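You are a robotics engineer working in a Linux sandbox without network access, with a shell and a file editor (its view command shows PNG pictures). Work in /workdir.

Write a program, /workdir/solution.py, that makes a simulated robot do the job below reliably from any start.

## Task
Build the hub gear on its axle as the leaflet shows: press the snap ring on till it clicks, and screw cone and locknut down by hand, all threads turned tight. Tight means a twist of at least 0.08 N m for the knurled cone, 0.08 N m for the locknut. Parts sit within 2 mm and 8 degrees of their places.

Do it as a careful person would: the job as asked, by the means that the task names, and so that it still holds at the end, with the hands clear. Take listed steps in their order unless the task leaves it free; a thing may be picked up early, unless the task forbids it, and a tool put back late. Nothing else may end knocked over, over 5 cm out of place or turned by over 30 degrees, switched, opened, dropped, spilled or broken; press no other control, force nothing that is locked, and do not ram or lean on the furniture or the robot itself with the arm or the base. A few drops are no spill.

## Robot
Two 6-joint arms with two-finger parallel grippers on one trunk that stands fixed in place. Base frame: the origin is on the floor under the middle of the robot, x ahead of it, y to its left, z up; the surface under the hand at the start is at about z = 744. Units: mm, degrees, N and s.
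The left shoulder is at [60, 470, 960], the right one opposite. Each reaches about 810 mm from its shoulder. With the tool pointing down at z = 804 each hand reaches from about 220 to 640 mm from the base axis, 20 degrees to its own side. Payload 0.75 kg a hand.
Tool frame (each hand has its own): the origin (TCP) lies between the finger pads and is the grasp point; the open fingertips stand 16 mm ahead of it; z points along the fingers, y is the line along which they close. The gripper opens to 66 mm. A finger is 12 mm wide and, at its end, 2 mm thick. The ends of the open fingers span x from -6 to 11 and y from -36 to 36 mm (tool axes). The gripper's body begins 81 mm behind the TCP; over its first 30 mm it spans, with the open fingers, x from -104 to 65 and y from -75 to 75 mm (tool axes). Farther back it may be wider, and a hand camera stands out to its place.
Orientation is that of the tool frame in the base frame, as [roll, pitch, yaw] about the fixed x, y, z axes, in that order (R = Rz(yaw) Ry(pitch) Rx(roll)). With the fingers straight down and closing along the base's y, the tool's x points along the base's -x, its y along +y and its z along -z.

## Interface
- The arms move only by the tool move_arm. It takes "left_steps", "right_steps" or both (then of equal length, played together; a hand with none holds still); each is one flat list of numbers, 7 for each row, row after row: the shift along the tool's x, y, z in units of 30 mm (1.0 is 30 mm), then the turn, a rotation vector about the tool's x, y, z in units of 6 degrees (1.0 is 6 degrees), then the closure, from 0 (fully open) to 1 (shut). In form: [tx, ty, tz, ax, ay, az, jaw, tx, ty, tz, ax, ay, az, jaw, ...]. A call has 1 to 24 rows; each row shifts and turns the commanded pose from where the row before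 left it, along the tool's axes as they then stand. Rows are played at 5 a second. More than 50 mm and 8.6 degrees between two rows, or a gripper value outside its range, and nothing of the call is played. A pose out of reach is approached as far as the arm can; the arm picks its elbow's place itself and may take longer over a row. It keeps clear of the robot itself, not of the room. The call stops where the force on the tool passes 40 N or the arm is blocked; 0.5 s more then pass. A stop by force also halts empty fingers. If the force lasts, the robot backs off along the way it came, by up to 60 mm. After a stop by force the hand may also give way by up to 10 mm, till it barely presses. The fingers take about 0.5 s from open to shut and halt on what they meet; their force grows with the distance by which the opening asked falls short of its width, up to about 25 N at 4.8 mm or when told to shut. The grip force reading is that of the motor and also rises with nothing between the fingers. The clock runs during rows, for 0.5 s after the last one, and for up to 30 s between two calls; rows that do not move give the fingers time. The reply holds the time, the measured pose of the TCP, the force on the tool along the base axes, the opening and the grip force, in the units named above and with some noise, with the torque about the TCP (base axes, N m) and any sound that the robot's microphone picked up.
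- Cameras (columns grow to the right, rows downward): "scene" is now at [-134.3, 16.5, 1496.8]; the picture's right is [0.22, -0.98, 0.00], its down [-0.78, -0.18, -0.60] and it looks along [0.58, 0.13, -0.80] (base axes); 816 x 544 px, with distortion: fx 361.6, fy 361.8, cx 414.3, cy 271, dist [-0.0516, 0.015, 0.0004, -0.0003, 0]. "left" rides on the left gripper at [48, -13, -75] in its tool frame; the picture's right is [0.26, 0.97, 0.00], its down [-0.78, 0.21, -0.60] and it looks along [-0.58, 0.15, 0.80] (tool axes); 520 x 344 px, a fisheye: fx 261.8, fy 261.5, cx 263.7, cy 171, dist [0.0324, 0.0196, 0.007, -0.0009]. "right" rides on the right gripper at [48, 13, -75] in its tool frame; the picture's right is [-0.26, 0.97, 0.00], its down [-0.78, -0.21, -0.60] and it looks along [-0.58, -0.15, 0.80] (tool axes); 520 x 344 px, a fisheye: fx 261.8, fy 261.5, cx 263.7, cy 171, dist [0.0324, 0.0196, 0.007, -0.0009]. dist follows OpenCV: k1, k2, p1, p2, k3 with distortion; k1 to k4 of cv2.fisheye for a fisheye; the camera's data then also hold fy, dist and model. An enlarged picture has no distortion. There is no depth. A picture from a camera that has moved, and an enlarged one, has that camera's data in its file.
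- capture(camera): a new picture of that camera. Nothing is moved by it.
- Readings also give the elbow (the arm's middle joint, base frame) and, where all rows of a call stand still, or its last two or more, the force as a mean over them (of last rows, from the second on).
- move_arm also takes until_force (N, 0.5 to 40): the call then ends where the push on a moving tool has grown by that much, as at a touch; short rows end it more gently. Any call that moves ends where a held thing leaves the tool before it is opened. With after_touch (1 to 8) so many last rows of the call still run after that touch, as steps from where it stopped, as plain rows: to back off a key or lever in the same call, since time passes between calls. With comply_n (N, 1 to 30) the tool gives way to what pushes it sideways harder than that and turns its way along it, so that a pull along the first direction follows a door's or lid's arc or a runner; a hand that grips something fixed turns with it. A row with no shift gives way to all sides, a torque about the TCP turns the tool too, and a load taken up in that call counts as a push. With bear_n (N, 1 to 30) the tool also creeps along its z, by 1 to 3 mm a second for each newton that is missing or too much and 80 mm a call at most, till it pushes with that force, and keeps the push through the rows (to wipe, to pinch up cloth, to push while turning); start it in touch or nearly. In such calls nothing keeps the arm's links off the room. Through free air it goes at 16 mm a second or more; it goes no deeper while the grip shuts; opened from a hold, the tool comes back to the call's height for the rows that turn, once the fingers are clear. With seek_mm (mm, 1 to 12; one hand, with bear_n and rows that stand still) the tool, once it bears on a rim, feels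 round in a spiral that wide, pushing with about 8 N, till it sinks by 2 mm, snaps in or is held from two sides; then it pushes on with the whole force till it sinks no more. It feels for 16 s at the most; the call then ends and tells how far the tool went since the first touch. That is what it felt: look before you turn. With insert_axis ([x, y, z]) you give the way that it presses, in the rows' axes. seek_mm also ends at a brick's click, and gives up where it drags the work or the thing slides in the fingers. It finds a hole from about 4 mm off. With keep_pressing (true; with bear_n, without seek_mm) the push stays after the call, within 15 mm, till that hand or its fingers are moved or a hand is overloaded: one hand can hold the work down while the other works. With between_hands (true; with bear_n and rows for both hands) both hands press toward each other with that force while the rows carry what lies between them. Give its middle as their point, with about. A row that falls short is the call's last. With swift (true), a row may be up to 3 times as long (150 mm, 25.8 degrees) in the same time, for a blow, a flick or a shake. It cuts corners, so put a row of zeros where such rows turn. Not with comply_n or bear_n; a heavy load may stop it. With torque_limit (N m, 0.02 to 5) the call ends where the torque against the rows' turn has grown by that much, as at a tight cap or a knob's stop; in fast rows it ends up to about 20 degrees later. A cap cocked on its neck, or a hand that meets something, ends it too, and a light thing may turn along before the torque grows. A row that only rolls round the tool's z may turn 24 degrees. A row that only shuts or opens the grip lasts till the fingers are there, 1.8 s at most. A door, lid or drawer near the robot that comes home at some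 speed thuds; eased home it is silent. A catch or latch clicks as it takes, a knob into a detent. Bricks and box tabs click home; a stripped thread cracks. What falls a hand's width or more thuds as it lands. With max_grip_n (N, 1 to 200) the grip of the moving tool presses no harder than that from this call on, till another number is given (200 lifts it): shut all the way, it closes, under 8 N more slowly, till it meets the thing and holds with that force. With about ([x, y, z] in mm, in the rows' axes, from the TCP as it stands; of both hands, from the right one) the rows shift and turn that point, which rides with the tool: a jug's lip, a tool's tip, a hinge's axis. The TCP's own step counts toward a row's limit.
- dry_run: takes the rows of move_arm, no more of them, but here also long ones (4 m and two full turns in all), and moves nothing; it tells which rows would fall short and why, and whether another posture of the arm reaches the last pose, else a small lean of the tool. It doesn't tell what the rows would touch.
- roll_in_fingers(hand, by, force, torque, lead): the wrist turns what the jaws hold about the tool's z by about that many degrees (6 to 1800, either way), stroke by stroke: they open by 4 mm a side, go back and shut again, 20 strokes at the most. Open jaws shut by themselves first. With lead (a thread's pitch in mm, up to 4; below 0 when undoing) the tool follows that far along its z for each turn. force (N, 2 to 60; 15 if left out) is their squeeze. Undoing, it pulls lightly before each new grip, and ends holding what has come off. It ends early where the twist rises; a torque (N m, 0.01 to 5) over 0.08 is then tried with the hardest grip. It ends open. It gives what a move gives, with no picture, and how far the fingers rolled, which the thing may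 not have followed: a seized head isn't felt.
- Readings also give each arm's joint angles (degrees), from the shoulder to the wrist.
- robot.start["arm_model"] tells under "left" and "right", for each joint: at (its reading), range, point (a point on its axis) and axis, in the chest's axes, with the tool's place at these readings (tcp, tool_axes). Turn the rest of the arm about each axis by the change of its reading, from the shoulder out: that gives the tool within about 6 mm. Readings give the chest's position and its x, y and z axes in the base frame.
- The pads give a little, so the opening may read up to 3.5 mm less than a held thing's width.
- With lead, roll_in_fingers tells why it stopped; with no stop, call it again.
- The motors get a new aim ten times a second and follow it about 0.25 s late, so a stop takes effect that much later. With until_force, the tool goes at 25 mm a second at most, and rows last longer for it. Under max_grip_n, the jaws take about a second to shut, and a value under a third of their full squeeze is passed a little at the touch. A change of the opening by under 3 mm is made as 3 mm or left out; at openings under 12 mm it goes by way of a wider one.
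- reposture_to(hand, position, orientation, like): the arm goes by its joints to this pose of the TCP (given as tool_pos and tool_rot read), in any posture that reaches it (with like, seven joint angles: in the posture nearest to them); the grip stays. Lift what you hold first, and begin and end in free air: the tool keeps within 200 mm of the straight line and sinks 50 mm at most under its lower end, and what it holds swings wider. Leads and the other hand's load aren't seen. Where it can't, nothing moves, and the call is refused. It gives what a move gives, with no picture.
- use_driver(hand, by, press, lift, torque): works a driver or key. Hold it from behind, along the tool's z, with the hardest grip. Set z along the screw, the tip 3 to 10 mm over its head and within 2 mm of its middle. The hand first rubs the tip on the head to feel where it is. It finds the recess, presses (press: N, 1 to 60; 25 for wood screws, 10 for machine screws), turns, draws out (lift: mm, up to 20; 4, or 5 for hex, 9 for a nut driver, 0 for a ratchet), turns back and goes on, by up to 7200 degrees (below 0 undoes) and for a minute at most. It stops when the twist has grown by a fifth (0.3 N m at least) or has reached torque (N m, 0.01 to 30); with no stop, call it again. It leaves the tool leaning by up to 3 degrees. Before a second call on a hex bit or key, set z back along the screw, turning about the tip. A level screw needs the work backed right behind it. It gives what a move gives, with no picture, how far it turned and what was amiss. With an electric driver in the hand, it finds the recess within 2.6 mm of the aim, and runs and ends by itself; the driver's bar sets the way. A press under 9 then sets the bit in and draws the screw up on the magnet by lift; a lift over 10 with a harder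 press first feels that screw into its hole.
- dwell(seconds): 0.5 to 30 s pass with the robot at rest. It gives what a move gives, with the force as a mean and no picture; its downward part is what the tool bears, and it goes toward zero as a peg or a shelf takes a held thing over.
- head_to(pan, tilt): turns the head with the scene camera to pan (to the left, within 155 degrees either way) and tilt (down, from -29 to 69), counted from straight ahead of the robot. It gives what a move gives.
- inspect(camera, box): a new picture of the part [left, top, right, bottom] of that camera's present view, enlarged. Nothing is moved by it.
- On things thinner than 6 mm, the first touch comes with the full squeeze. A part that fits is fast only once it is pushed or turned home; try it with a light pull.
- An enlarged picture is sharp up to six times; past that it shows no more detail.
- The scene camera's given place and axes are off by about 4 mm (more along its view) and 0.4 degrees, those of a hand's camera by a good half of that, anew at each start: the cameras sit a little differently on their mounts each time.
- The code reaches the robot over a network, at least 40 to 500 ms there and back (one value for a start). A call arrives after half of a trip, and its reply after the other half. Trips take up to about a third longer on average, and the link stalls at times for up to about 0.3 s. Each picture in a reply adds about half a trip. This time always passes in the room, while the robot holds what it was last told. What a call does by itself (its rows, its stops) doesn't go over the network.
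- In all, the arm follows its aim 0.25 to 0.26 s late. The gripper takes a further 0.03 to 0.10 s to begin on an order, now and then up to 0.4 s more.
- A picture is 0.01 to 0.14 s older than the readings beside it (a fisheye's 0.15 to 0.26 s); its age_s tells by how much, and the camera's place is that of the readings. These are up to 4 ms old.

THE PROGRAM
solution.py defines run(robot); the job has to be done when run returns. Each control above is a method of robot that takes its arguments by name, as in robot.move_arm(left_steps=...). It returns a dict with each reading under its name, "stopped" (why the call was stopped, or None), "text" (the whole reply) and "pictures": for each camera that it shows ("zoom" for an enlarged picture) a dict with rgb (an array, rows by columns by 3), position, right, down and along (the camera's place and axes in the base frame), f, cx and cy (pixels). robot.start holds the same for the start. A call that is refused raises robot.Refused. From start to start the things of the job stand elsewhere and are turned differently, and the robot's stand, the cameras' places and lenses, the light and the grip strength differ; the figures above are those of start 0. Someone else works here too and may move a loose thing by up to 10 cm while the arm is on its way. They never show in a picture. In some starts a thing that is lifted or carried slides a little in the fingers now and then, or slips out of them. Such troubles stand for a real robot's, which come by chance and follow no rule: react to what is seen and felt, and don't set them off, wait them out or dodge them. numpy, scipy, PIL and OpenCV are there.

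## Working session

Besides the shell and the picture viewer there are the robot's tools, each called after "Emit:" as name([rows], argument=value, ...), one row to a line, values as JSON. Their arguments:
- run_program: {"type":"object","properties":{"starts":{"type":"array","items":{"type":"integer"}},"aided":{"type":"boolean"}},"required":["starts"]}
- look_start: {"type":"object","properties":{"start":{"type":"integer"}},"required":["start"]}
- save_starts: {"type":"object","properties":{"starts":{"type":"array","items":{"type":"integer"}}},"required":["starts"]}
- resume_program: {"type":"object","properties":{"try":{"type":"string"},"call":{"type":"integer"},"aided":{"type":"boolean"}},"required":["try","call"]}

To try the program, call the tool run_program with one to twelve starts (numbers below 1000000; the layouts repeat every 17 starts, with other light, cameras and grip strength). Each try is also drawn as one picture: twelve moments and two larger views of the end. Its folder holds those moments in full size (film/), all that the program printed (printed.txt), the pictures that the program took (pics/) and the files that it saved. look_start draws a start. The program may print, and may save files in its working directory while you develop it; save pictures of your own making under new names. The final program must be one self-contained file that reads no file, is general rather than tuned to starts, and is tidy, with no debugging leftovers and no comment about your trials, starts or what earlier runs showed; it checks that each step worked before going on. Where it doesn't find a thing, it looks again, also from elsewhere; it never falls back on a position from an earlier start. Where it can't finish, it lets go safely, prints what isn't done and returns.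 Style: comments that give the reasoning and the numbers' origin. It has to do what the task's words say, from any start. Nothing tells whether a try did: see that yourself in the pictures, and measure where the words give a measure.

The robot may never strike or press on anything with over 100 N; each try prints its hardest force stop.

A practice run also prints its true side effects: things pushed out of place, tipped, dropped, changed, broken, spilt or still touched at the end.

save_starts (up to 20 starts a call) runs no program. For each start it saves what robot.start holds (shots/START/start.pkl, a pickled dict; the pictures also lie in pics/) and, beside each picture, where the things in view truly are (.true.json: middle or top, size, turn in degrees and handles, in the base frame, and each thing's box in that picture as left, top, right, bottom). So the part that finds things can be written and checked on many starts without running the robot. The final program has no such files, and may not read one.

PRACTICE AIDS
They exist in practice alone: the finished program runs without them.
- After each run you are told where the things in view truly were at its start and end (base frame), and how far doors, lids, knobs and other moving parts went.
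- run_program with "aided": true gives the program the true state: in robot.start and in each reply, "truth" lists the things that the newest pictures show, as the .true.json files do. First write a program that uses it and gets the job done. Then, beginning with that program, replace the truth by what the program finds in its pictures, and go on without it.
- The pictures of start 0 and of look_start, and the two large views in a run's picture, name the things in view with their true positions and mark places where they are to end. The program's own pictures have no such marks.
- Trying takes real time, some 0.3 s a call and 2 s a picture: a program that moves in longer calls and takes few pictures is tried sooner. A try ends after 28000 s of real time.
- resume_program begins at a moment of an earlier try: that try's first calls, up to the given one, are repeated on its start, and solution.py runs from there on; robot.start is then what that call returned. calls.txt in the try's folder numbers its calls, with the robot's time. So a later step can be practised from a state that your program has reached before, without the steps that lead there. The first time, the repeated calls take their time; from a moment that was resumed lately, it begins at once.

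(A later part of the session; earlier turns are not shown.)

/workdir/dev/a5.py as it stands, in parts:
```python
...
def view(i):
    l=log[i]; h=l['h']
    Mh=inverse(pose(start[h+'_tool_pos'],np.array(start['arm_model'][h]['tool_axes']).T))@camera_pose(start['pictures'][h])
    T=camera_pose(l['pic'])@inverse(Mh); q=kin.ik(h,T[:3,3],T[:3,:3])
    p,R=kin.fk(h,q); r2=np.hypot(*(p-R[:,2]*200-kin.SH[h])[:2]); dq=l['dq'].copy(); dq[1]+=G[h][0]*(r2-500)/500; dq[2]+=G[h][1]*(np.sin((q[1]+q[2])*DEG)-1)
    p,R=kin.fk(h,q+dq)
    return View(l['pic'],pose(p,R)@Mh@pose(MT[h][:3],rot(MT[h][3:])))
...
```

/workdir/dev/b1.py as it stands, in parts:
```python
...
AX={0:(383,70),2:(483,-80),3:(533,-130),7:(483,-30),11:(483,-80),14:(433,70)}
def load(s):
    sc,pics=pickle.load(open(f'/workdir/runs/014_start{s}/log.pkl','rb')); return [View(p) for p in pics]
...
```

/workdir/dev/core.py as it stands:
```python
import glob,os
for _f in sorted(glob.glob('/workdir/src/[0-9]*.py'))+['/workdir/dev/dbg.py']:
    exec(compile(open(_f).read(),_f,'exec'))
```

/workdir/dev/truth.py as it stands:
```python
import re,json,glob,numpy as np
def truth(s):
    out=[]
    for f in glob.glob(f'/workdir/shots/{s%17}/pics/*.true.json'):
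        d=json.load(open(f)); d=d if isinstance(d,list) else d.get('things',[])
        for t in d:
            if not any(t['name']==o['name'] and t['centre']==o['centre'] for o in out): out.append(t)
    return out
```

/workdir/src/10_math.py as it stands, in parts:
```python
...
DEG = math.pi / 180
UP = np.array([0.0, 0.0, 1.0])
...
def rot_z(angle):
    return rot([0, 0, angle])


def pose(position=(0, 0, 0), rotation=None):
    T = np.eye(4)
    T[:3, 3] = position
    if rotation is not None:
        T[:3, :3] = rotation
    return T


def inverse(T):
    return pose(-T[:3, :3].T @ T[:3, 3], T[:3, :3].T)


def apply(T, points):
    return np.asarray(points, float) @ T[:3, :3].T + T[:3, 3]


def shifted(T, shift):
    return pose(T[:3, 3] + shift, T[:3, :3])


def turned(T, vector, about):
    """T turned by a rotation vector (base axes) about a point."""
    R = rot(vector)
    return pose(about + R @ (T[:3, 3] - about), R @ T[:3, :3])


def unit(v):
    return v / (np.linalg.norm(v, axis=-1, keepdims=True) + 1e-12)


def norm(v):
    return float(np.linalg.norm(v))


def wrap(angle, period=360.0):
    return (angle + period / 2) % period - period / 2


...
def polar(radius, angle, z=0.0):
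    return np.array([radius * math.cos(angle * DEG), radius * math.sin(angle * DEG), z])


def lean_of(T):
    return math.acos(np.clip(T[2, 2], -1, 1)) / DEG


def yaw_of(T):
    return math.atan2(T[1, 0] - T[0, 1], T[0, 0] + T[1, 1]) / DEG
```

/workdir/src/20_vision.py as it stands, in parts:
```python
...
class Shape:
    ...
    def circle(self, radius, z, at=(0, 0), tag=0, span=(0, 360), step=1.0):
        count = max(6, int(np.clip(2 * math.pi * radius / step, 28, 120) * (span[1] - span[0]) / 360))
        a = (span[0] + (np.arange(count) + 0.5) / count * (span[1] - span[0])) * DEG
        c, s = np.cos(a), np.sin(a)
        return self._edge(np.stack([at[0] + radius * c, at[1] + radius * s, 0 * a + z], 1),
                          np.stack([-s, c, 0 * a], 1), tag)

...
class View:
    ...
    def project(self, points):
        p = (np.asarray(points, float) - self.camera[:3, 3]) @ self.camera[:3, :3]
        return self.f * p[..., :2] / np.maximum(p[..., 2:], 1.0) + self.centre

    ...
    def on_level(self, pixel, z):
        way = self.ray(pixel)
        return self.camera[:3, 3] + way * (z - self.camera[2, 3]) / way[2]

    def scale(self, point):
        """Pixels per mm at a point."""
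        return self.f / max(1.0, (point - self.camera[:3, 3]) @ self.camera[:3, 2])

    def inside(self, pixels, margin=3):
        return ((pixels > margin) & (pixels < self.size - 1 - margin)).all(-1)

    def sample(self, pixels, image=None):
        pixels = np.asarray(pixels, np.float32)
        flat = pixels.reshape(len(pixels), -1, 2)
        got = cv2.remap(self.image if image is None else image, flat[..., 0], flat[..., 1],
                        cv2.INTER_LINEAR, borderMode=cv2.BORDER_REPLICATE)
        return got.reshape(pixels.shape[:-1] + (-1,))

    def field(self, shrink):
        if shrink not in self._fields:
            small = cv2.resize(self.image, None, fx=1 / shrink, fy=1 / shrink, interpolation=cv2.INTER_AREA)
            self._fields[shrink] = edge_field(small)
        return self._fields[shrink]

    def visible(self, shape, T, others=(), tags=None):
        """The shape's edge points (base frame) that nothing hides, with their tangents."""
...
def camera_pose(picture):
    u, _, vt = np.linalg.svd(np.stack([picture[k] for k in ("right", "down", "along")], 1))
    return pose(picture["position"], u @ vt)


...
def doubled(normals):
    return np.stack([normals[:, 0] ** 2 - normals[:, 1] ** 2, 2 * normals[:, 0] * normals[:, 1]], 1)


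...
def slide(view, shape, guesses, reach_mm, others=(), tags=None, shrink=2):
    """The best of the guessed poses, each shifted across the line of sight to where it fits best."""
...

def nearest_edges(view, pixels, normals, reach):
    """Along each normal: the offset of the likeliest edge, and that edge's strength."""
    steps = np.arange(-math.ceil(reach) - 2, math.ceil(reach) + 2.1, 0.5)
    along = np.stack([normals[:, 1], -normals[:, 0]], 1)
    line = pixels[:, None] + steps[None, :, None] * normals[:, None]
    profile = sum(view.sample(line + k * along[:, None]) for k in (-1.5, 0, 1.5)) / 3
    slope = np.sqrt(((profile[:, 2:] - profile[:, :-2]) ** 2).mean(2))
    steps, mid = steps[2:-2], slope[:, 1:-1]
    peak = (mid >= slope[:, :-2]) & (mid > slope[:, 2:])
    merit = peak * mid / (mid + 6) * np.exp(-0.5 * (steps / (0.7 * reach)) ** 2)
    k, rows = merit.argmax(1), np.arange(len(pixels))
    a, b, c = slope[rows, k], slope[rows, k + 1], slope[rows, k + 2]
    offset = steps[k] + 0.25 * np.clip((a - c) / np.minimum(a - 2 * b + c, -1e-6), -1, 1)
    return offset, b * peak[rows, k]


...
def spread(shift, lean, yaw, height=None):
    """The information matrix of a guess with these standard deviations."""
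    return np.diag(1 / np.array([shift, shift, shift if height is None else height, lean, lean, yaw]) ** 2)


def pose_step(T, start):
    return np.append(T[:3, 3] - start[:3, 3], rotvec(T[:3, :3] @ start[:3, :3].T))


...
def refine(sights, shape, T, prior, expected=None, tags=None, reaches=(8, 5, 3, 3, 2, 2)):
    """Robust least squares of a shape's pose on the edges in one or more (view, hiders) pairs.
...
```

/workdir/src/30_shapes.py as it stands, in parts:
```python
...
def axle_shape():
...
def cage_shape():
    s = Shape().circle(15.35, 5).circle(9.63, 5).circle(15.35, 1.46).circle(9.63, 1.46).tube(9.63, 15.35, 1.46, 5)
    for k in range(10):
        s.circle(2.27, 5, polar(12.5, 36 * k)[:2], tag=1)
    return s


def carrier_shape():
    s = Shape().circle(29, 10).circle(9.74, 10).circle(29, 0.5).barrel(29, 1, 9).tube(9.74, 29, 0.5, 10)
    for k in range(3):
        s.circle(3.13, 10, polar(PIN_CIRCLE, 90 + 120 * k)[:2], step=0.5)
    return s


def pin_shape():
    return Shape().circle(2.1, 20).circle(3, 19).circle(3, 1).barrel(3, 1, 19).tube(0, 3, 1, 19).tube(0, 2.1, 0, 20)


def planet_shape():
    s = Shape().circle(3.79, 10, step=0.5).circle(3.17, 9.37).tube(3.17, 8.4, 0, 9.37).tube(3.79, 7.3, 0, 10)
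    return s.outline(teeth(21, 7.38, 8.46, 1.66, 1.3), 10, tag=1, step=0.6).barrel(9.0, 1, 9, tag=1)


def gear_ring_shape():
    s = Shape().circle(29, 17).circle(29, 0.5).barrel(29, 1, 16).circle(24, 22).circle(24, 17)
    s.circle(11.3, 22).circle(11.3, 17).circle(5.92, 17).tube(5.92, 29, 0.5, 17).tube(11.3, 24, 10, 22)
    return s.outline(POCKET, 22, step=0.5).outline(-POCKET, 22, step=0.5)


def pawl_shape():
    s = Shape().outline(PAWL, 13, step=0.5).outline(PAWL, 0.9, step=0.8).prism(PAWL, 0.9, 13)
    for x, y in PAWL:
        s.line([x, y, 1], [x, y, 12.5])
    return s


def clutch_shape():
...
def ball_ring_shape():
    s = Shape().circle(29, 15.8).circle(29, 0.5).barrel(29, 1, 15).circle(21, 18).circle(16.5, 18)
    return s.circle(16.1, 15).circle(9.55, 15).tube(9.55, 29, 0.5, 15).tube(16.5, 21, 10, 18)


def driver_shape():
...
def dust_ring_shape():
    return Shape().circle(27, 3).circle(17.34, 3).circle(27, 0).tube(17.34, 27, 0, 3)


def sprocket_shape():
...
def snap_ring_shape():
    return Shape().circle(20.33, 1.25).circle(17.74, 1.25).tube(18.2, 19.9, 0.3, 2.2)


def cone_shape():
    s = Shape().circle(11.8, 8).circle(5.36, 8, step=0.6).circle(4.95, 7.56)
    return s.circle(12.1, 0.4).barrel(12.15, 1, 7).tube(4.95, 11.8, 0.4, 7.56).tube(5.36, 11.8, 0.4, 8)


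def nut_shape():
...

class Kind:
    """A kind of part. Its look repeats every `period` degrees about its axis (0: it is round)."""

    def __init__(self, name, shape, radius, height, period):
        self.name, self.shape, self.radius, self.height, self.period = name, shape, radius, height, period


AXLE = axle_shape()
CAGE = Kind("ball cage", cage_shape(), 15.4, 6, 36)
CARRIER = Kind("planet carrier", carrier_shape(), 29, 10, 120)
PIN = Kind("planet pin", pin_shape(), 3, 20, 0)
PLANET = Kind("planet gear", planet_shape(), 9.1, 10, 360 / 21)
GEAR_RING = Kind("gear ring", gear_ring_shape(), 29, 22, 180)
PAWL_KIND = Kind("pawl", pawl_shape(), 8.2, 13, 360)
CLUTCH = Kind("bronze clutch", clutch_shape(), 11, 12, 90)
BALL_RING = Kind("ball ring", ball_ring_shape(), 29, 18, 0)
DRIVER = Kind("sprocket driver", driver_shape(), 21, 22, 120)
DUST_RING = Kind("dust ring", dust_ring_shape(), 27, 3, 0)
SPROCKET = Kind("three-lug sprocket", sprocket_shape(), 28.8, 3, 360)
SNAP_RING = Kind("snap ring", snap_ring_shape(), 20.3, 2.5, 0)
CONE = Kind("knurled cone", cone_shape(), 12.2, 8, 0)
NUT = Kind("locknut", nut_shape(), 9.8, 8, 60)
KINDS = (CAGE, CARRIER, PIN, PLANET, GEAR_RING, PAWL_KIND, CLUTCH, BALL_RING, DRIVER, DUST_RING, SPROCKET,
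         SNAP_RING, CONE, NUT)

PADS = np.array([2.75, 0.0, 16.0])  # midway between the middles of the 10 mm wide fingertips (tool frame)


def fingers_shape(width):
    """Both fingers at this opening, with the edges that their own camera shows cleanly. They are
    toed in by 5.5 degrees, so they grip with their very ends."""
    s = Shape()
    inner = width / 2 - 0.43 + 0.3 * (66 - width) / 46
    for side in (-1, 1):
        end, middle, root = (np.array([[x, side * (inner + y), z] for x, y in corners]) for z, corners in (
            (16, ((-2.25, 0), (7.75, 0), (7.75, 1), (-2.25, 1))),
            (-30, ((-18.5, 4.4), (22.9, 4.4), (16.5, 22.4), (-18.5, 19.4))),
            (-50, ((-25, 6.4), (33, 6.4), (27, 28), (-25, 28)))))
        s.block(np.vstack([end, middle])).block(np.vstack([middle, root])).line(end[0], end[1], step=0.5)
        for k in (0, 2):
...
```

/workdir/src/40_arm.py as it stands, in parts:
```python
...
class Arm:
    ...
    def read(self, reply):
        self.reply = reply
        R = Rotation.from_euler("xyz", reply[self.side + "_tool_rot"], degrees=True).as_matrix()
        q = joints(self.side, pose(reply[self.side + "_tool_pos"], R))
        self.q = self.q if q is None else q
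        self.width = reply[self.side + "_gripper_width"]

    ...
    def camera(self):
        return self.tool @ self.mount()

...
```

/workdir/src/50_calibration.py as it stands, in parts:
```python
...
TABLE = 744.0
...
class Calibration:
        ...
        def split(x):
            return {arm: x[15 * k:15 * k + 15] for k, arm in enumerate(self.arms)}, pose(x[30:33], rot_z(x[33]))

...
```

```bash
cd /workdir; python3 - <<'E'
import re
s=open('src/30_shapes.py').read()
a=s.index('class Kind:'); b=s.index('PADS = ')
s=s[:a]+'''class Kind:
    """A kind of part. Its look repeats every `period` degrees about its axis (0: it is round).
    `face` is the ring (inner radius, outer radius, height) that shows its tone from above."""

    def __init__(self, name, count, shape, radius, height, period, tone, face):
        self.name, self.count, self.shape, self.radius, self.height = name, count, shape, radius, height
        self.period, self.tone, self.face = period, tone, face


AXLE = axle_shape()
CAGE = Kind("ball cage", 2, cage_shape(), 15.4, 6, 36, "brass", (10, 15, 5))
CARRIER = Kind("planet carrier", 1, carrier_shape(), 29, 10, 120, "black", (11, 28, 10))
PIN = Kind("planet pin", 3, pin_shape(), 3, 20, 0, "steel", (0, 2.6, 20))
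PLANET = Kind("planet gear", 3, planet_shape(), 9.1, 10, 360 / 21, "steel", (4, 8, 10))
GEAR_RING = Kind("gear ring", 1, gear_ring_shape(), 29, 22, 180, "blue", (12, 28, 19))
PAWL_KIND = Kind("pawl", 2, pawl_shape(), 8.2, 13, 360, "black", (0, 4, 8))
CLUTCH = Kind("bronze clutch", 1, clutch_shape(), 11, 12, 90, "bronze", (5.5, 10.5, 10))
BALL_RING = Kind("ball ring", 1, ball_ring_shape(), 29, 18, 0, "steel", (11, 28, 16))
DRIVER = Kind("sprocket driver", 1, driver_shape(), 21, 22, 120, "steel", (6, 17, 21))
DUST_RING = Kind("dust ring", 1, dust_ring_shape(), 27, 3, 0, "black", (18, 26.5, 3))
SPROCKET = Kind("three-lug sprocket", 1, sprocket_shape(), 28.8, 3, 360, "steel", (17.5, 24, 3))
SNAP_RING = Kind("snap ring", 1, snap_ring_shape(), 20.3, 2.5, 0, "brass", (17.8, 20.2, 2))
CONE = Kind("knurled cone", 1, cone_shape(), 12.2, 8, 0, "blue", (5.5, 11.8, 8))
NUT = Kind("locknut", 1, nut_shape(), 9.8, 8, 60, "steel", (5.7, 8.8, 8))
KINDS = (CAGE, CARRIER, PIN, PLANET, GEAR_RING, PAWL_KIND, CLUTCH, BALL_RING, DRIVER, DUST_RING, SPROCKET,
         SNAP_RING, CONE, NUT)

# The kit's mat is one piece with the axle stand and the pegs that parts are laid out on. In the
# axle's frame: its extent in x and y, and for each peg the kind it is for, x, y, the radius and
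# height of its seat, and the radius and height of its stub.
MAT = ((-183, 143), (-197, 197))
PEGS = [(CAGE, -98, 168, 13.5, 6, 9.3, 9), (CAGE, -98, 105, 13.5, 6, 9.3, 9), (CARRIER, -23, 118, 14, 4, 9.3, 9),
        (PIN, -160, 170, 8.5, 4, 0, 0), (PIN, -160, 127, 8.5, 4, 0, 0), (PIN, -160, 83.5, 8.5, 4, 0, 0),
        (PLANET, -161, 32, 6.3, 4, 2.7, 9), (PLANET, -161, -18, 6.3, 4, 2.7, 9), (PLANET, -161, -68, 6.3, 4, 2.7, 9),
        (CLUTCH, -98, 41.5, 8, 4, 4.3, 9), (CONE, -98, -22, 9, 4, 4.3, 9), (NUT, -98, -84, 7, 4, 4.3, 9),
        (DRIVER, -26, -112, 8.5, 4, 4.3, 12), (DUST_RING, 59, -165, 21, 8, 16.8, 11),
        (SPROCKET, 105, -70, 21, 9.5, 14.7, 12.5), (SNAP_RING, -98, -160, 18, 9.7, 17.2, 12)]

'''+s[b:]
open('src/30_shapes.py','w').write(s)
s=open('src/20_vision.py').read()
s=s.replace('''def nearest_edges(''','''def agreement(view, shape, T, others=()):
    """How well the picture's edges run along the shape's: about 0.8 at best and 0 by chance."""
    pixels, normals = view.normals(*view.visible(shape, T, others)[:2])
    keep = view.inside(pixels)
    if keep.sum() < 8:
        return 0.0
    shrink = 1 if view.scale(T[:3, 3]) < 5 else 2
    found = view.sample((pixels[keep] + 0.5) / shrink - 0.5, view.field(shrink))
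    return float((found * doubled(normals[keep])).sum(1).mean())


def nearest_edges(''')
open('src/20_vision.py','w').write(s)
E
cat > src/55_finding.py <<'E'
# ---------------------------------------------------------------------------------------------
# Finding things. Colour says where a thing might be; its edges decide whether it is there.
# ---------------------------------------------------------------------------------------------

# Log ratios red/green and green/blue, and log brightness, all relative to the mat, so that the
# light and the camera's cast drop out: mean and spread, measured on the kit.
TONES = {"mat": ((0, 0, -0.15), (0.06, 0.09, 0.35)), "steel": ((-0.2, -0.26, 0.3), (0.07, 0.09, 0.35)),
         "black": ((-0.19, -0.29, -1.1), (0.13, 0.17, 0.4)), "blue": ((-0.6, -0.65, -0.4), (0.2, 0.2, 0.5)),
         "brass": ((0, 0.6, 0), (0.12, 0.3, 0.45)), "bronze": ((0.35, 0.55, -0.25), (0.14, 0.3, 0.4))}


def level_grid(frame, xs, ys, z, step):
    x, y = np.meshgrid(np.arange(*xs, step), np.arange(*ys, step), indexing="ij")
    return apply(frame, np.stack([x, y, 0 * x + z], -1))


def tone_maps(view, axle):
    """For each tone, how likely each pixel of a wide view is to have it."""
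    pixels = view.project(level_grid(axle, *MAT, 0, 4).reshape(-1, 3))
    pixels = pixels[view.inside(pixels)]
    if len(pixels) < 50:
        return None
    rgb = cv2.GaussianBlur(view.rgb, (0, 0), 1.0) + 6
    colours = view.sample(pixels, rgb)
    brown = colours[(colours[:, 0] > 1.1 * colours[:, 1]) & (colours[:, 1] > 1.15 * colours[:, 2])]
    if len(brown) < 50:
        return None
    d = np.log(rgb / np.median(brown, 0))
    features = np.dstack([d[..., 0] - d[..., 1], d[..., 1] - d[..., 2], d.mean(2)])
    likes = {name: np.exp(-0.5 * (((features - mean) / scatter) ** 2).sum(2)).astype(np.float32)
             for name, (mean, scatter) in TONES.items()}
    total = sum(likes.values()) + 0.01
    return {name: like / total for name, like in likes.items()}


def find_axle(view):
    """The axle stand is the teal plate that has the bare axle on it and brown mat around it."""
    r, g, b = np.moveaxis(np.log(cv2.GaussianBlur(view.rgb, (0, 0), 1.5) + 6), 2, 0)
    _, _, stats, middles = cv2.connectedComponentsWithStats(((g - r > 0.2) & (b - r > 0.35)).astype(np.uint8))
    best = (0.45, None)
    for area, middle in zip(stats[1:, cv2.CC_STAT_AREA], middles[1:]):
        point = view.on_level(middle, TABLE)
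        if not 600 < area / view.scale(point) ** 2 < 12000:
            continue
        around = view.project([point + polar(65, a) for a in range(0, 360, 10)])
        red, green, _ = np.median(view.sample(around, view.rgb), 0)
        if red > 1.08 * green:
            _, T = slide(view, AXLE, [pose(point, rot_z(a)) for a in range(-40, 41, 4)], 25, shrink=1)
            T[:3, 3] = view.on_level(view.project(T[:3, 3]), TABLE)
            T = refine([(view, ())], AXLE, T, spread(10, 0.3, 4, 0.01), reaches=(3, 2, 2)).T
            score = agreement(view, AXLE, T)
            if score > best[0]:
                best = (score, pose(T[:3, 3], rot_z(yaw_of(T))))
    return best[1]


def resting_poses(kind, point, axle, doubt):
    """The ways in which a part can rest near a point: on the mat, on its peg, or leaning on a peg."""
    poses = [pose([point[0], point[1], axle[2, 3]])]
    for owner, x, y, radius, seat, _, _ in PEGS:
        peg = apply(axle, [x, y, 0])
        way = poses[0][:3, 3] - peg
        if owner is kind and norm(way) < doubt + 8:
            poses.append(shifted(poses[0], seat * UP))
        if radius - doubt < norm(way) < radius + kind.radius + doubt and kind not in (PIN, PAWL_KIND):
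            lean = min(math.atan2(seat, norm(way) - radius + kind.radius) / DEG, 25)
            poses.append(turned(poses[0], lean * np.cross(UP, unit(way)), poses[0][:3, 3] + kind.radius * unit(way)))
    return poses


def yawed(kind, poses, step=1.5):
    """Each of the poses in so many yaws that the part's rim moves by about `step` mm between them."""
    count = max(1, round(kind.period * DEG * kind.radius / step))
    return [T @ pose(rotation=rot_z(k * kind.period / count)) for T in poses for k in range(count)]


def ring_filter(inner, outer):
    """Responds with 1 to a ring of one tone whose hole and surroundings have other tones."""
    r = np.hypot(*np.mgrid[-1:1:(2 * int(outer + 6) + 1) * 1j, -1:1:(2 * int(outer + 6) + 1) * 1j]) * int(outer + 6)
    ring, rest = (r >= inner) & (r <= outer), ((r > outer + 2.5) & (r < outer + 6)) | (r < inner - 3)
    return (ring / ring.sum() - rest / rest.sum()).astype(np.float32)


def spot(view, axle, kinds, hiders=()):
    """Candidates for parts of these kinds in a wide view, as (merit, kind, pose)."""
    tones, found = tone_maps(view, axle), []
    if tones is None:
        return found
    shrink = max(1, round(view.scale(view.on_level(view.size / 2, TABLE)) / 2.5))
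    for kind in kinds:
        inner, outer, z = kind.face
        grid = level_grid(axle, *(np.add(span, (-50, 50)) for span in MAT), z + 3, 1.0)
        pixels = view.project(grid)
        top = view.sample(pixels, tones[kind.tone])[..., 0] * view.inside(pixels, 0)
        response = cv2.filter2D(top, -1, ring_filter(inner, outer), borderType=cv2.BORDER_CONSTANT)
        response *= view.inside(pixels, 0.8 * outer * view.scale(axle[:3, 3]))
        for _ in range(12 if kind is PIN else kind.count + 3):
            cell = np.unravel_index(response.argmax(), response.shape)
            colour = float(response[cell])
            if colour < 0.2:
                break
            cv2.circle(response, (int(cell[1]), int(cell[0])), int(outer + 4), 0, -1)
            T = locate(view, kind, view.on_level(pixels[cell], axle[2, 3] + z), axle, hiders, 5, shrink)
            found.append((agreement(view, kind.shape, T, hiders) + 0.4 * colour, kind, T))
    return found


def locate(view, kind, point, axle, hiders, doubt, shrink):
    """The best pose of a part that rests within `doubt` mm of a point."""
    best = (-1.0, pose(point))
    for rest in resting_poses(kind, point, axle, doubt):
        _, T = slide(view, kind.shape, yawed(kind, [rest], 2.5), doubt, hiders, shrink=shrink)
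        T[:3, 3] = view.on_level(view.project(T[:3, 3]), rest[2, 3])
        flat = lean_of(rest) < 1
        T = refine([(view, hiders)], kind.shape, T, spread(3, 1 if flat else 4, 8, 0.5 if flat else 1),
                   reaches=np.array([3, 2, 1.5]) * shrink).T
        score = agreement(view, kind.shape, T, hiders)
        if score > best[0]:
            best = (score, T)
    return best[1]


E
cat > dev/b4.py <<'E'
exec(open('/workdir/dev/b1.py').read().split("if __name__")[0]); exec(open('/workdir/dev/truth.py').read())
for s in AX:
    V=load(s); A=pose([*AX[s],744.]); t0=time.time()
    T=find_axle(V[0]); print(s,'axle',pose_step(T,A),time.time()-t0)
    f=refine([(w,()) for w in V[1:]],AXLE,T,spread(10,.1,2,0.01)); C=A@inverse(f.T)
    for w in V: w.camera=C@w.camera
    F=[]
    for w in V[1:]: F+=spot(w,A,KINDS,[(AXLE,A,1)])
    print('time',time.time()-t0)
    tr=truth(s)
    for k in KINDS:
        line=f'  {k.name:19s}'; seen=[]
        for m,kk,T in sorted([f for f in F if f[1] is k],key=lambda f:-f[0]):
            c=apply(T,[0,0,k.height/2])
            if any(norm((c-o)[:2])<5 for o in seen): continue
            seen.append(c)
            if len(seen)>k.count+2: break
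            t=[t for t in tr if t['name']==k.name and norm((c-t['centre'])[:2])<8]
            line+=f' | {m:.2f} '+(f"ok {norm(c-t[0]['centre']):.1f} y{wrap(yaw_of(T)-t[0]['yaw'],k.period) if k.period else 0:.0f} l{lean_of(T):.0f}/{t[0]['tilt']}" if t else f'({c[0]-A[0,3]:.0f},{c[1]-A[1,3]:.0f})')
        print(line)
E
python3 dev/b4.py
```

```text
0 axle [ 4.92 -1.52  0.    0.    0.   -0.07] 0.30808472633361816
time 15.082080125808716
  ball cage           | 0.99 ok 1.2 y0 l1/0 | 0.98 ok 1.3 y-0 l0/0
  planet carrier      | 1.21 ok 0.4 y-0 l0/0 | 0.54 (63,-168) | 0.43 (62,158)
  planet pin          | 1.07 ok 1.4 y0 l0/0 | 1.07 ok 0.3 y0 l0/0 | 1.05 ok 1.3 y0 l0/0 | 0.89 (-14,-78) | 0.83 (12,23)
  planet gear         | 1.01 ok 0.6 y-0 l0/0 | 1.00 ok 0.9 y0 l0/0 | 0.99 ok 1.0 y0 l0/0 | 0.50 (-100,-85) | 0.48 (89,-53)
  gear ring           | 1.15 ok 0.9 y-1 l1/0
  pawl                | 1.09 ok 0.7 y-1 l0/0 | 1.08 ok 0.9 y-1 l0/0 | 0.69 (52,178) | 0.64 (67,135)
  bronze clutch       | 1.00 ok 1.0 y2 l12/12
  ball ring           | 1.09 ok 1.1 y0 l1/0 | 0.49 (104,-71) | 0.16 (168,229)
  sprocket driver     | 0.45 (-25,-90) | 0.34 (101,2) | 0.33 (103,15)
  dust ring           | 1.18 ok 1.5 y0 l1/0 | 0.42 (67,161) | 0.39 (-22,117)
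  three-lug sprocket  | 1.17 (107,-71) | 0.43 (108,11) | 0.21 (114,-36)
  snap ring           | 1.22 (-98,-161)
  knurled cone        | 1.26 (-95,-42) | 0.63 (24,23) | 0.50 (23,-24)
  locknut             | 1.22 (-98,-86) | 0.60 (-147,-121) | 0.60 (-145,-4)
2 axle [9.1  3.16 0.   0.   0.   0.11] 0.24555540084838867
time 16.833855867385864
  ball cage          
  planet carrier      | 1.23 ok 1.9 y-0 l1/0 | 0.55 (59,-165) | 0.41 (71,187)
  planet pin          | 1.13 ok 0.4 y0 l0/0 | 1.08 ok 1.5 y0 l0/0 | 1.05 ok 0.8 y0 l0/0 | 0.77 (-157,25) | 0.75 (-163,-156)
  planet gear         | 0.97 ok 2.5 y-0 l0/0 | 0.66 ok 2.9 y-8 l0/0 | 0.59 ok 2.8 y-7 l15/19 | 0.45 (-145,-84) | 0.44 (138,-70)
  gear ring           | 1.14 ok 3.0 y0 l1/0 | 0.29 (-3,-6) | 0.26 (-25,8)
  pawl                | 1.20 (33,-102) | 1.12 ok 2.0 y1 l1/0 | 0.63 (75,163) | 0.60 (67,209)
  bronze clutch       | 0.27 (-91,49) | 0.27 (-91,36)
  ball ring           | 1.08 ok 1.5 y0 l1/0 | 0.47 (104,-70) | 0.31 (-41,-134)
  sprocket driver     | 1.10 ok 4.9 y0 l1/0 | 0.51 (-134,162) | 0.43 (-55,-135)
  dust ring           | 1.19 ok 1.6 y0 l1/0 | 0.44 (-12,122) | 0.36 (78,186)
  three-lug sprocket  | 1.14 ok 2.0 y-0 l1/0 | 0.40 (79,36) | 0.32 (-29,-142)
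  snap ring          
  knurled cone        | 0.57 (-6,-13) | 0.56 (23,24) | 0.52 (23,-23)
  locknut             | 1.16 (-142,-85) | 0.57 (-161,-17) | 0.55 (-156,-158)
3 axle [-2.37  5.79 -0.    0.    0.    0.19] 0.2545464038848877
time 12.090702295303345
  ball cage          
  planet carrier      | 1.22 ok 6.1 y0 l1/0 | 0.56 (59,-161) | 0.39 (75,160)
  planet pin          | 1.13 ok 1.2 y0 l0/0 | 1.05 (69,102) | 1.04 (-5,165) | 0.79 (10,-22) | 0.66 (10,26)
  planet gear         | 0.50 (135,-69) | 0.45 (-77,-99) | 0.40 (85,-49) | 0.38 (79,-60) | 0.37 (109,-46)
  gear ring           | 1.16 ok 1.7 y0 l1/0 | 0.31 (-6,-8) | 0.27 (-23,9)
  pawl                | 1.14 (26,56) | 0.82 (73,181) | 0.68 (-77,-4) | 0.65 (75,136)
  bronze clutch       | 1.04 ok 1.6 y-2 l1/0 | 0.33 ok 7.3 y-4 l12/0
  ball ring           | 1.06 ok 0.8 y0 l1/0 | 0.46 (100,-68) | 0.36 (-27,-88)
  sprocket driver     | 1.07 ok 1.1 y-0 l0/0 | 0.33 (-7,238) | 0.26 (-19,221)
  dust ring           | 1.22 ok 10.6 y0 l0/0 | 0.46 (-12,116) | 0.41 (79,159)
  three-lug sprocket  | 1.18 (114,-72) | 0.41 (118,13) | 0.29 (94,-39)
  snap ring           | 1.27 (-88,-163)
  knurled cone        | 1.29 ok 1.5 y0 l0/0 | 0.55 (23,23) | 0.49 (-6,-13)
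  locknut             | 1.16 (-76,-100) | 0.48 (137,-69) | 0.44 (100,-48)
7 axle [ 0.23 -1.27  0.    0.    0.    0.09] 0.2963712215423584
time 12.439626693725586
  ball cage          
  planet carrier      | 1.25 ok 0.6 y-0 l0/0 | 0.53 (59,-164) | 0.44 (65,152)
  planet pin          | 1.11 (16,60) | 1.08 (25,-78) | 1.03 (9,166) | 0.81 (-148,79) | 0.73 (-163,-4)
  planet gear         | 1.00 ok 0.0 y0 l0/0 | 0.77 ok 0.8 y0 l0/0 | 0.40 (185,-128) | 0.37 (93,-91) | 0.35 (196,-136)
  gear ring           | 1.16 ok 0.7 y-1 l0/0 | 0.28 (-4,-2) | 0.25 (-23,7)
  pawl                | 1.16 ok 0.5 y-0 l1/0 | 0.70 (-40,-98) | 0.67 (-34,-87) | 0.65 (59,173)
  bronze clutch      
  ball ring           | 1.05 ok 0.9 y0 l0/0 | 0.47 (103,-70) | 0.30 (182,129)
  sprocket driver     | 1.10 ok 0.6 y-0 l0/0 | 0.39 (187,-162) | 0.34 (187,-38)
  dust ring           | 1.21 ok 0.8 y0 l0/0 | 0.48 (-12,118) | 0.39 (71,154)
  three-lug sprocket  | 1.18 ok 0.9 y-0 l1/0 | 0.39 (126,47) | 0.24 (172,48)
  snap ring          
  knurled cone        | 1.31 ok 0.8 y0 l0/0 | 0.57 (23,24) | 0.51 (23,-24)
  locknut             | 0.58 (-157,-3) | 0.46 (92,-49) | 0.44 (188,-126)
11 axle [ 0.52 -1.71 -0.    0.    0.   -0.18] 0.26061224937438965
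time 15.803231954574585
  ball cage          
  planet carrier      | 1.22 ok 5.6 y0 l0/0 | 0.55 (59,-162) | 0.44 (45,141)
  planet pin          | 1.08 (-4,-77) | 1.04 (2,60) | 0.99 (-150,77) | 0.92 (-82,-240) | 0.80 (-142,28)
  planet gear         | 1.00 ok 0.9 y0 l0/0 | 0.99 ok 0.4 y1 l0/0 | 0.72 ok 0.3 y5 l0/0 | 0.50 (189,-44) | 0.45 (194,-121)
  gear ring           | 1.16 ok 0.9 y0 l0/0 | 0.38 ok 5.0 y67 l1/0 | 0.30 (-4,-2)
  pawl                | 1.12 ok 0.9 y1 l1/0 | 1.10 ok 0.7 y-0 l1/0 | 0.68 (42,164) | 0.68 (-53,-56)
  bronze clutch       | 0.88 ok 0.5 y-0 l0/0
  ball ring           | 1.03 ok 0.1 y0 l0/0 | 0.49 (102,-69) | 0.35 (-14,-128)
  sprocket driver     | 1.08 ok 1.0 y0 l0/0 | 0.38 (188,-56) | 0.38 (-132,233)
  dust ring           | 1.19 ok 10.5 y0 l0/0 | 0.43 (-14,120) | 0.42 (51,144)
  three-lug sprocket  | 1.16 (115,-71) | 0.39 (104,16) | 0.24 (166,-64)
  snap ring          
  knurled cone        | 1.32 ok 1.5 y0 l0/0 | 0.53 (23,24) | 0.46 (-28,24)
  locknut             | 0.61 (-134,29) | 0.59 (-157,-67) | 0.56 (-134,-106)
14 axle [-13.71   3.9   -0.     0.     0.     0.33] 0.266573429107666
time 10.86251950263977
  ball cage           | 1.03 ok 8.5 y0 l1/0 | 1.02 ok 8.5 y-1 l1/0 | 0.28 (-93,-164)
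  planet carrier      | 0.54 (57,-162) | 0.40 (64,141)
  planet pin          | 1.04 ok 3.5 y0 l1/0 | 0.98 ok 3.2 y0 l0/0 | 0.86 (12,23) | 0.75 (-135,-32) | 0.72 (-147,33)
  planet gear         | 1.02 ok 3.7 y-0 l0/0 | 1.01 ok 3.6 y-0 l0/0 | 1.00 ok 3.2 y-0 l0/0 | 0.50 (87,-51) | 0.38 (186,170)
  gear ring           | 1.10 ok 2.7 y-0 l1/0
  pawl                | 1.10 ok 1.1 y-0 l0/0 | 1.09 ok 1.5 y1 l0/0 | 0.67 (55,160) | 0.64 (69,117)
  bronze clutch       | 0.99 ok 3.2 y-2 l1/0
  ball ring           | 1.03 ok 1.4 y0 l1/0 | 0.49 (101,-69) | 0.21 (94,28)
  sprocket driver     | 0.42 (96,33) | 0.32 (195,-219) | 0.32 (186,155)
  dust ring           | 1.18 ok 10.2 y0 l1/0 | 0.40 (68,142)
  three-lug sprocket  | 1.18 (104,-69) | 0.39 (101,41) | 0.17 (-198,200)
  snap ring          
  knurled cone        | 0.58 (23,23) | 0.55 (24,-24) | 0.35 (79,128)
  locknut             | 0.62 (-141,33) | 0.59 (-141,-72) | 0.58 (-128,-30)
```

```bash
cd /workdir; python3 - <<'E'
import cv2,numpy as np
ims=[]
for s in (0,3,6,9):
    im=cv2.imread(f'shots/{s}/pics/000_scene.png')
    ims.append(im)
cv2.imwrite('m0.png',np.vstack([np.hstack(ims[:2]),np.hstack(ims[2:])]))
E
for s in 0 2 3 7 11 14; do ls runs/014_start$s/pics/*_scene.png | tail -1; done
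```

```text
runs/014_start0/pics/005_scene.png
runs/014_start2/pics/004_scene.png
runs/014_start3/pics/004_scene.png
runs/014_start7/pics/004_scene.png
runs/014_start11/pics/005_scene.png
runs/014_start14/pics/005_scene.png
```

```bash
cd /workdir; python3 - <<'E'
import cv2,numpy as np,glob
ims=[]
for s in (0,3,7,14):
    im=cv2.imread(sorted(glob.glob(f'runs/014_start{s}/pics/*_scene.png'))[-1])
    im=cv2.resize(im[40:340,220:620],None,fx=2,fy=2,interpolation=cv2.INTER_CUBIC)
    ims.append(im)
cv2.imwrite('m0.png',np.vstack([np.hstack(ims[:2]),np.hstack(ims[2:])]))
E
```

```text
(no output)
```

View /workdir/m0.png

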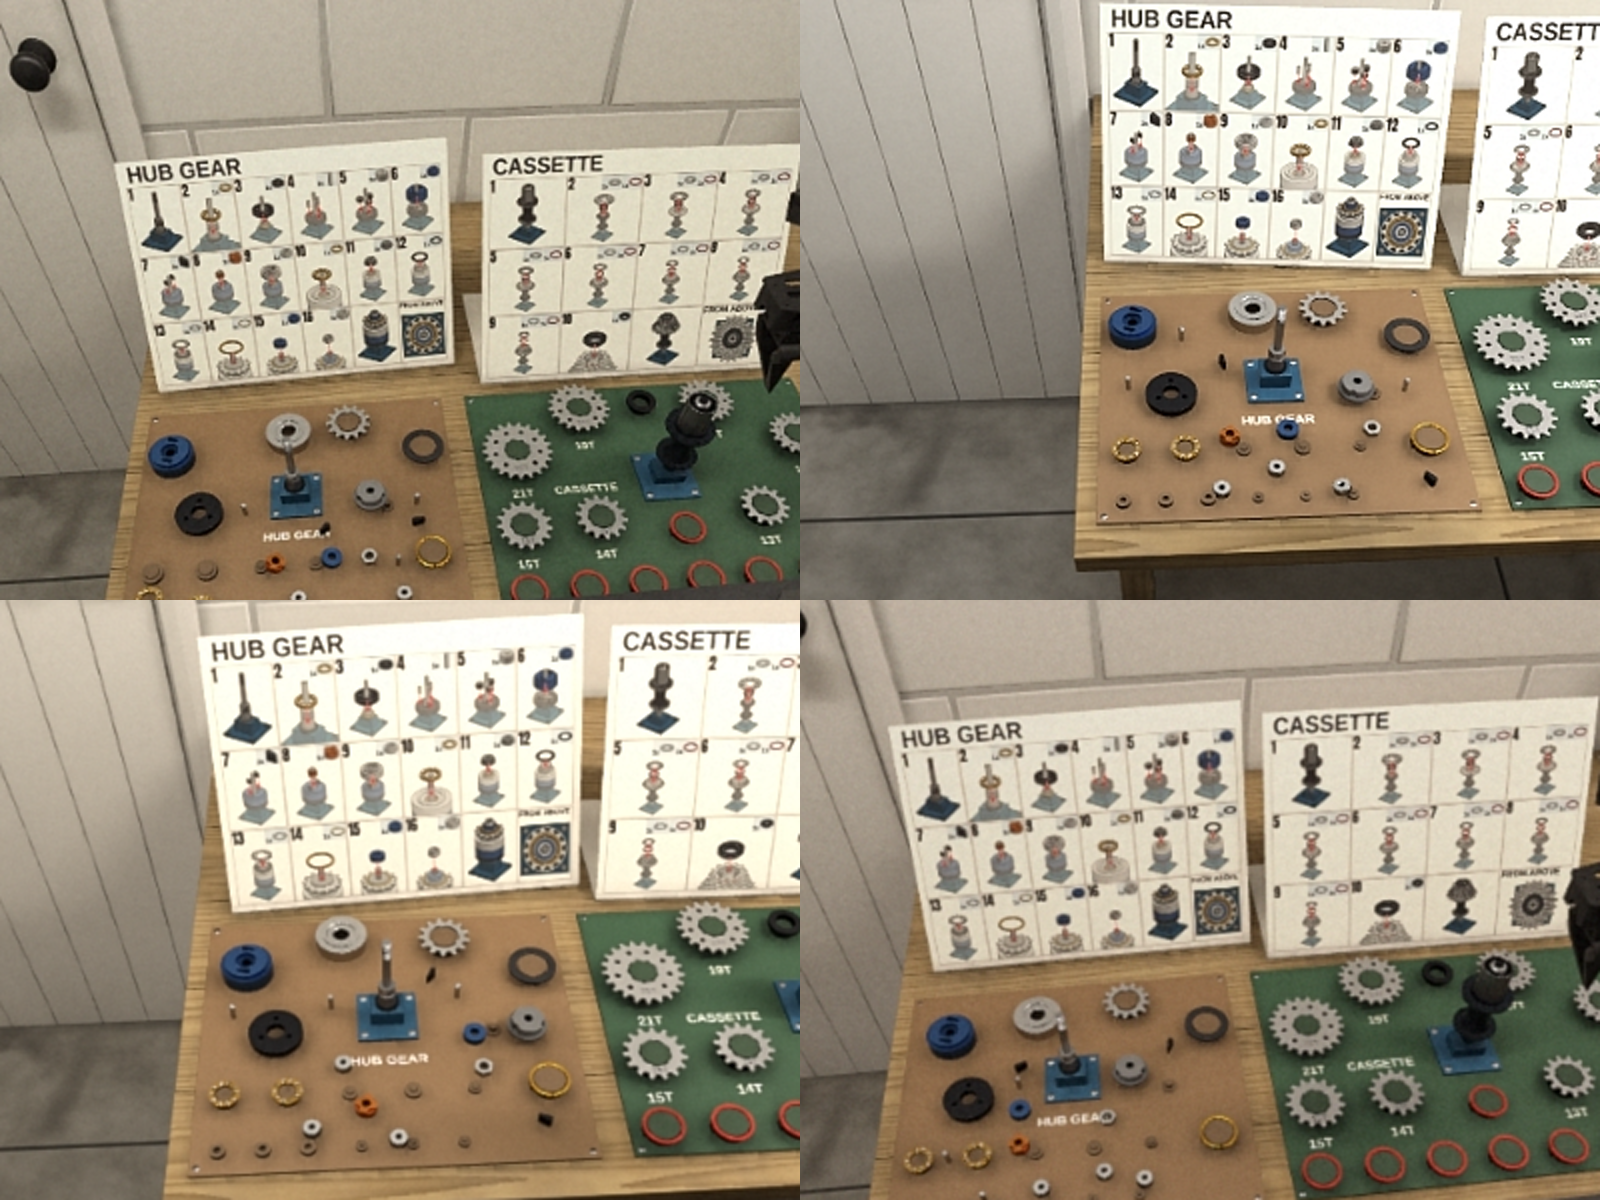

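```bash
cd /workdir; cat > dev/b5.py <<'E'
exec(open('/workdir/dev/b1.py').read().split("if __name__")[0])
C={0:[(159,391),(455,362),(115,162),(446,138)],3:[(1105-800,259),(1433-800,269),(1100-800,3),(1461-800,10)],7:[(233,911-600),(579,884-600),(198,636-600),(583,613-600)],14:[(933-800,971-600),(1250-800,942-600),(889-800,725-600),(1242-800,678-600)]}
for s,c in C.items():
    sc,pics=pickle.load(open(f'/workdir/runs/014_start{s}/log.pkl','rb'))
    px=np.array(c)/2+[220,40]-.25
    n=cv2.undistortPoints(px[:,None].astype(float),np.array([[sc['f'],0,sc['cx']],[0,sc['fy'],sc['cy']],[0,0,1]]),np.array(sc['dist'],float))[:,0]
    cam=camera_pose(sc); rays=np.c_[n,np.ones(4)]@cam[:3,:3].T; e=cam[:3,3]
    at=lambda r,z: e+r*(z-e[2])/r[2]
    b=[at(r,744) for r in rays[:2]]; w=norm(b[0]-b[1])
    z=min(np.arange(760,1100),key=lambda z:abs(norm(at(rays[2],z)-at(rays[3],z))-w))
    A=np.array([*AX[s],744]); print(s,e,b[0]-A,b[1]-A,at(rays[2],z)-A,at(rays[3],z)-A)
# platform edge: planes through the camera and the edge
E_={0:[(0,469),(815,410)],2:[(0,457),(815,428)],3:[(0,1005-542),(815,976-542)],7:[(0,1017-542),(815,982-542)],11:[(0,1531-1084),(815,1534-1084)],14:[(0,1578-1084),(815,1496-1084)]}
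for s,c in E_.items():
    v=load(s)[0]; print(s,v.camera[:3,3],[v.on_level(np.array(p,float),z)[0].round(1) for z in (744,790,833) for p in c])
E
python3 dev/b5.py
```

```text
0 [-132.5   -6.  1497.1] [201.59 192.7   -0.  ] [ 223.84 -232.33    0.  ] [357.7  202.09 260.  ] [ 377.42 -223.16  260.  ]
3 [-132.9   -2.8 1496.3] [214.64 201.76   0.  ] [ 180.99 -216.54    0.  ] [367.16 191.75 255.  ] [ 338.82 -227.09  255.  ]
7 [-132.7   -3.6 1496.5] [173.76 174.87   0.  ] [ 200.91 -246.77    0.  ] [324.34 185.71 261.  ] [ 354.48 -235.57  261.  ]
14 [-132.6   -7.3 1497.1] [176.55 182.47  -0.  ] [ 187.84 -232.58    0.  ] [303.38 177.79 269.  ] [ 364.77 -232.78  269.  ]
0 [-132.5   -6.  1497.1] [np.float64(223.0), np.float64(221.2), np.float64(201.3), np.float64(199.6), np.float64(181.0), np.float64(179.4)]
2 [-132.3   -3.  1497.1] [np.float64(223.6), np.float64(222.4), np.float64(201.9), np.float64(200.8), np.float64(181.6), np.float64(180.5)]
3 [-132.9   -2.8 1496.3] [np.float64(218.5), np.float64(218.8), np.float64(197.0), np.float64(197.3), np.float64(176.9), np.float64(177.2)]
7 [-132.7   -3.6 1496.5] [np.float64(209.7), np.float64(208.2), np.float64(188.8), np.float64(187.3), np.float64(169.2), np.float64(167.9)]
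11 [-131.6   -0.8 1497.9] [np.float64(224.4), np.float64(215.6), np.float64(202.7), np.float64(194.4), np.float64(182.4), np.float64(174.6)]
14 [-132.6   -7.3 1497.1] [np.float64(205.9), np.float64(212.2), np.float64(185.3), np.float64(191.1), np.float64(165.9), np.float64(171.4)]
```

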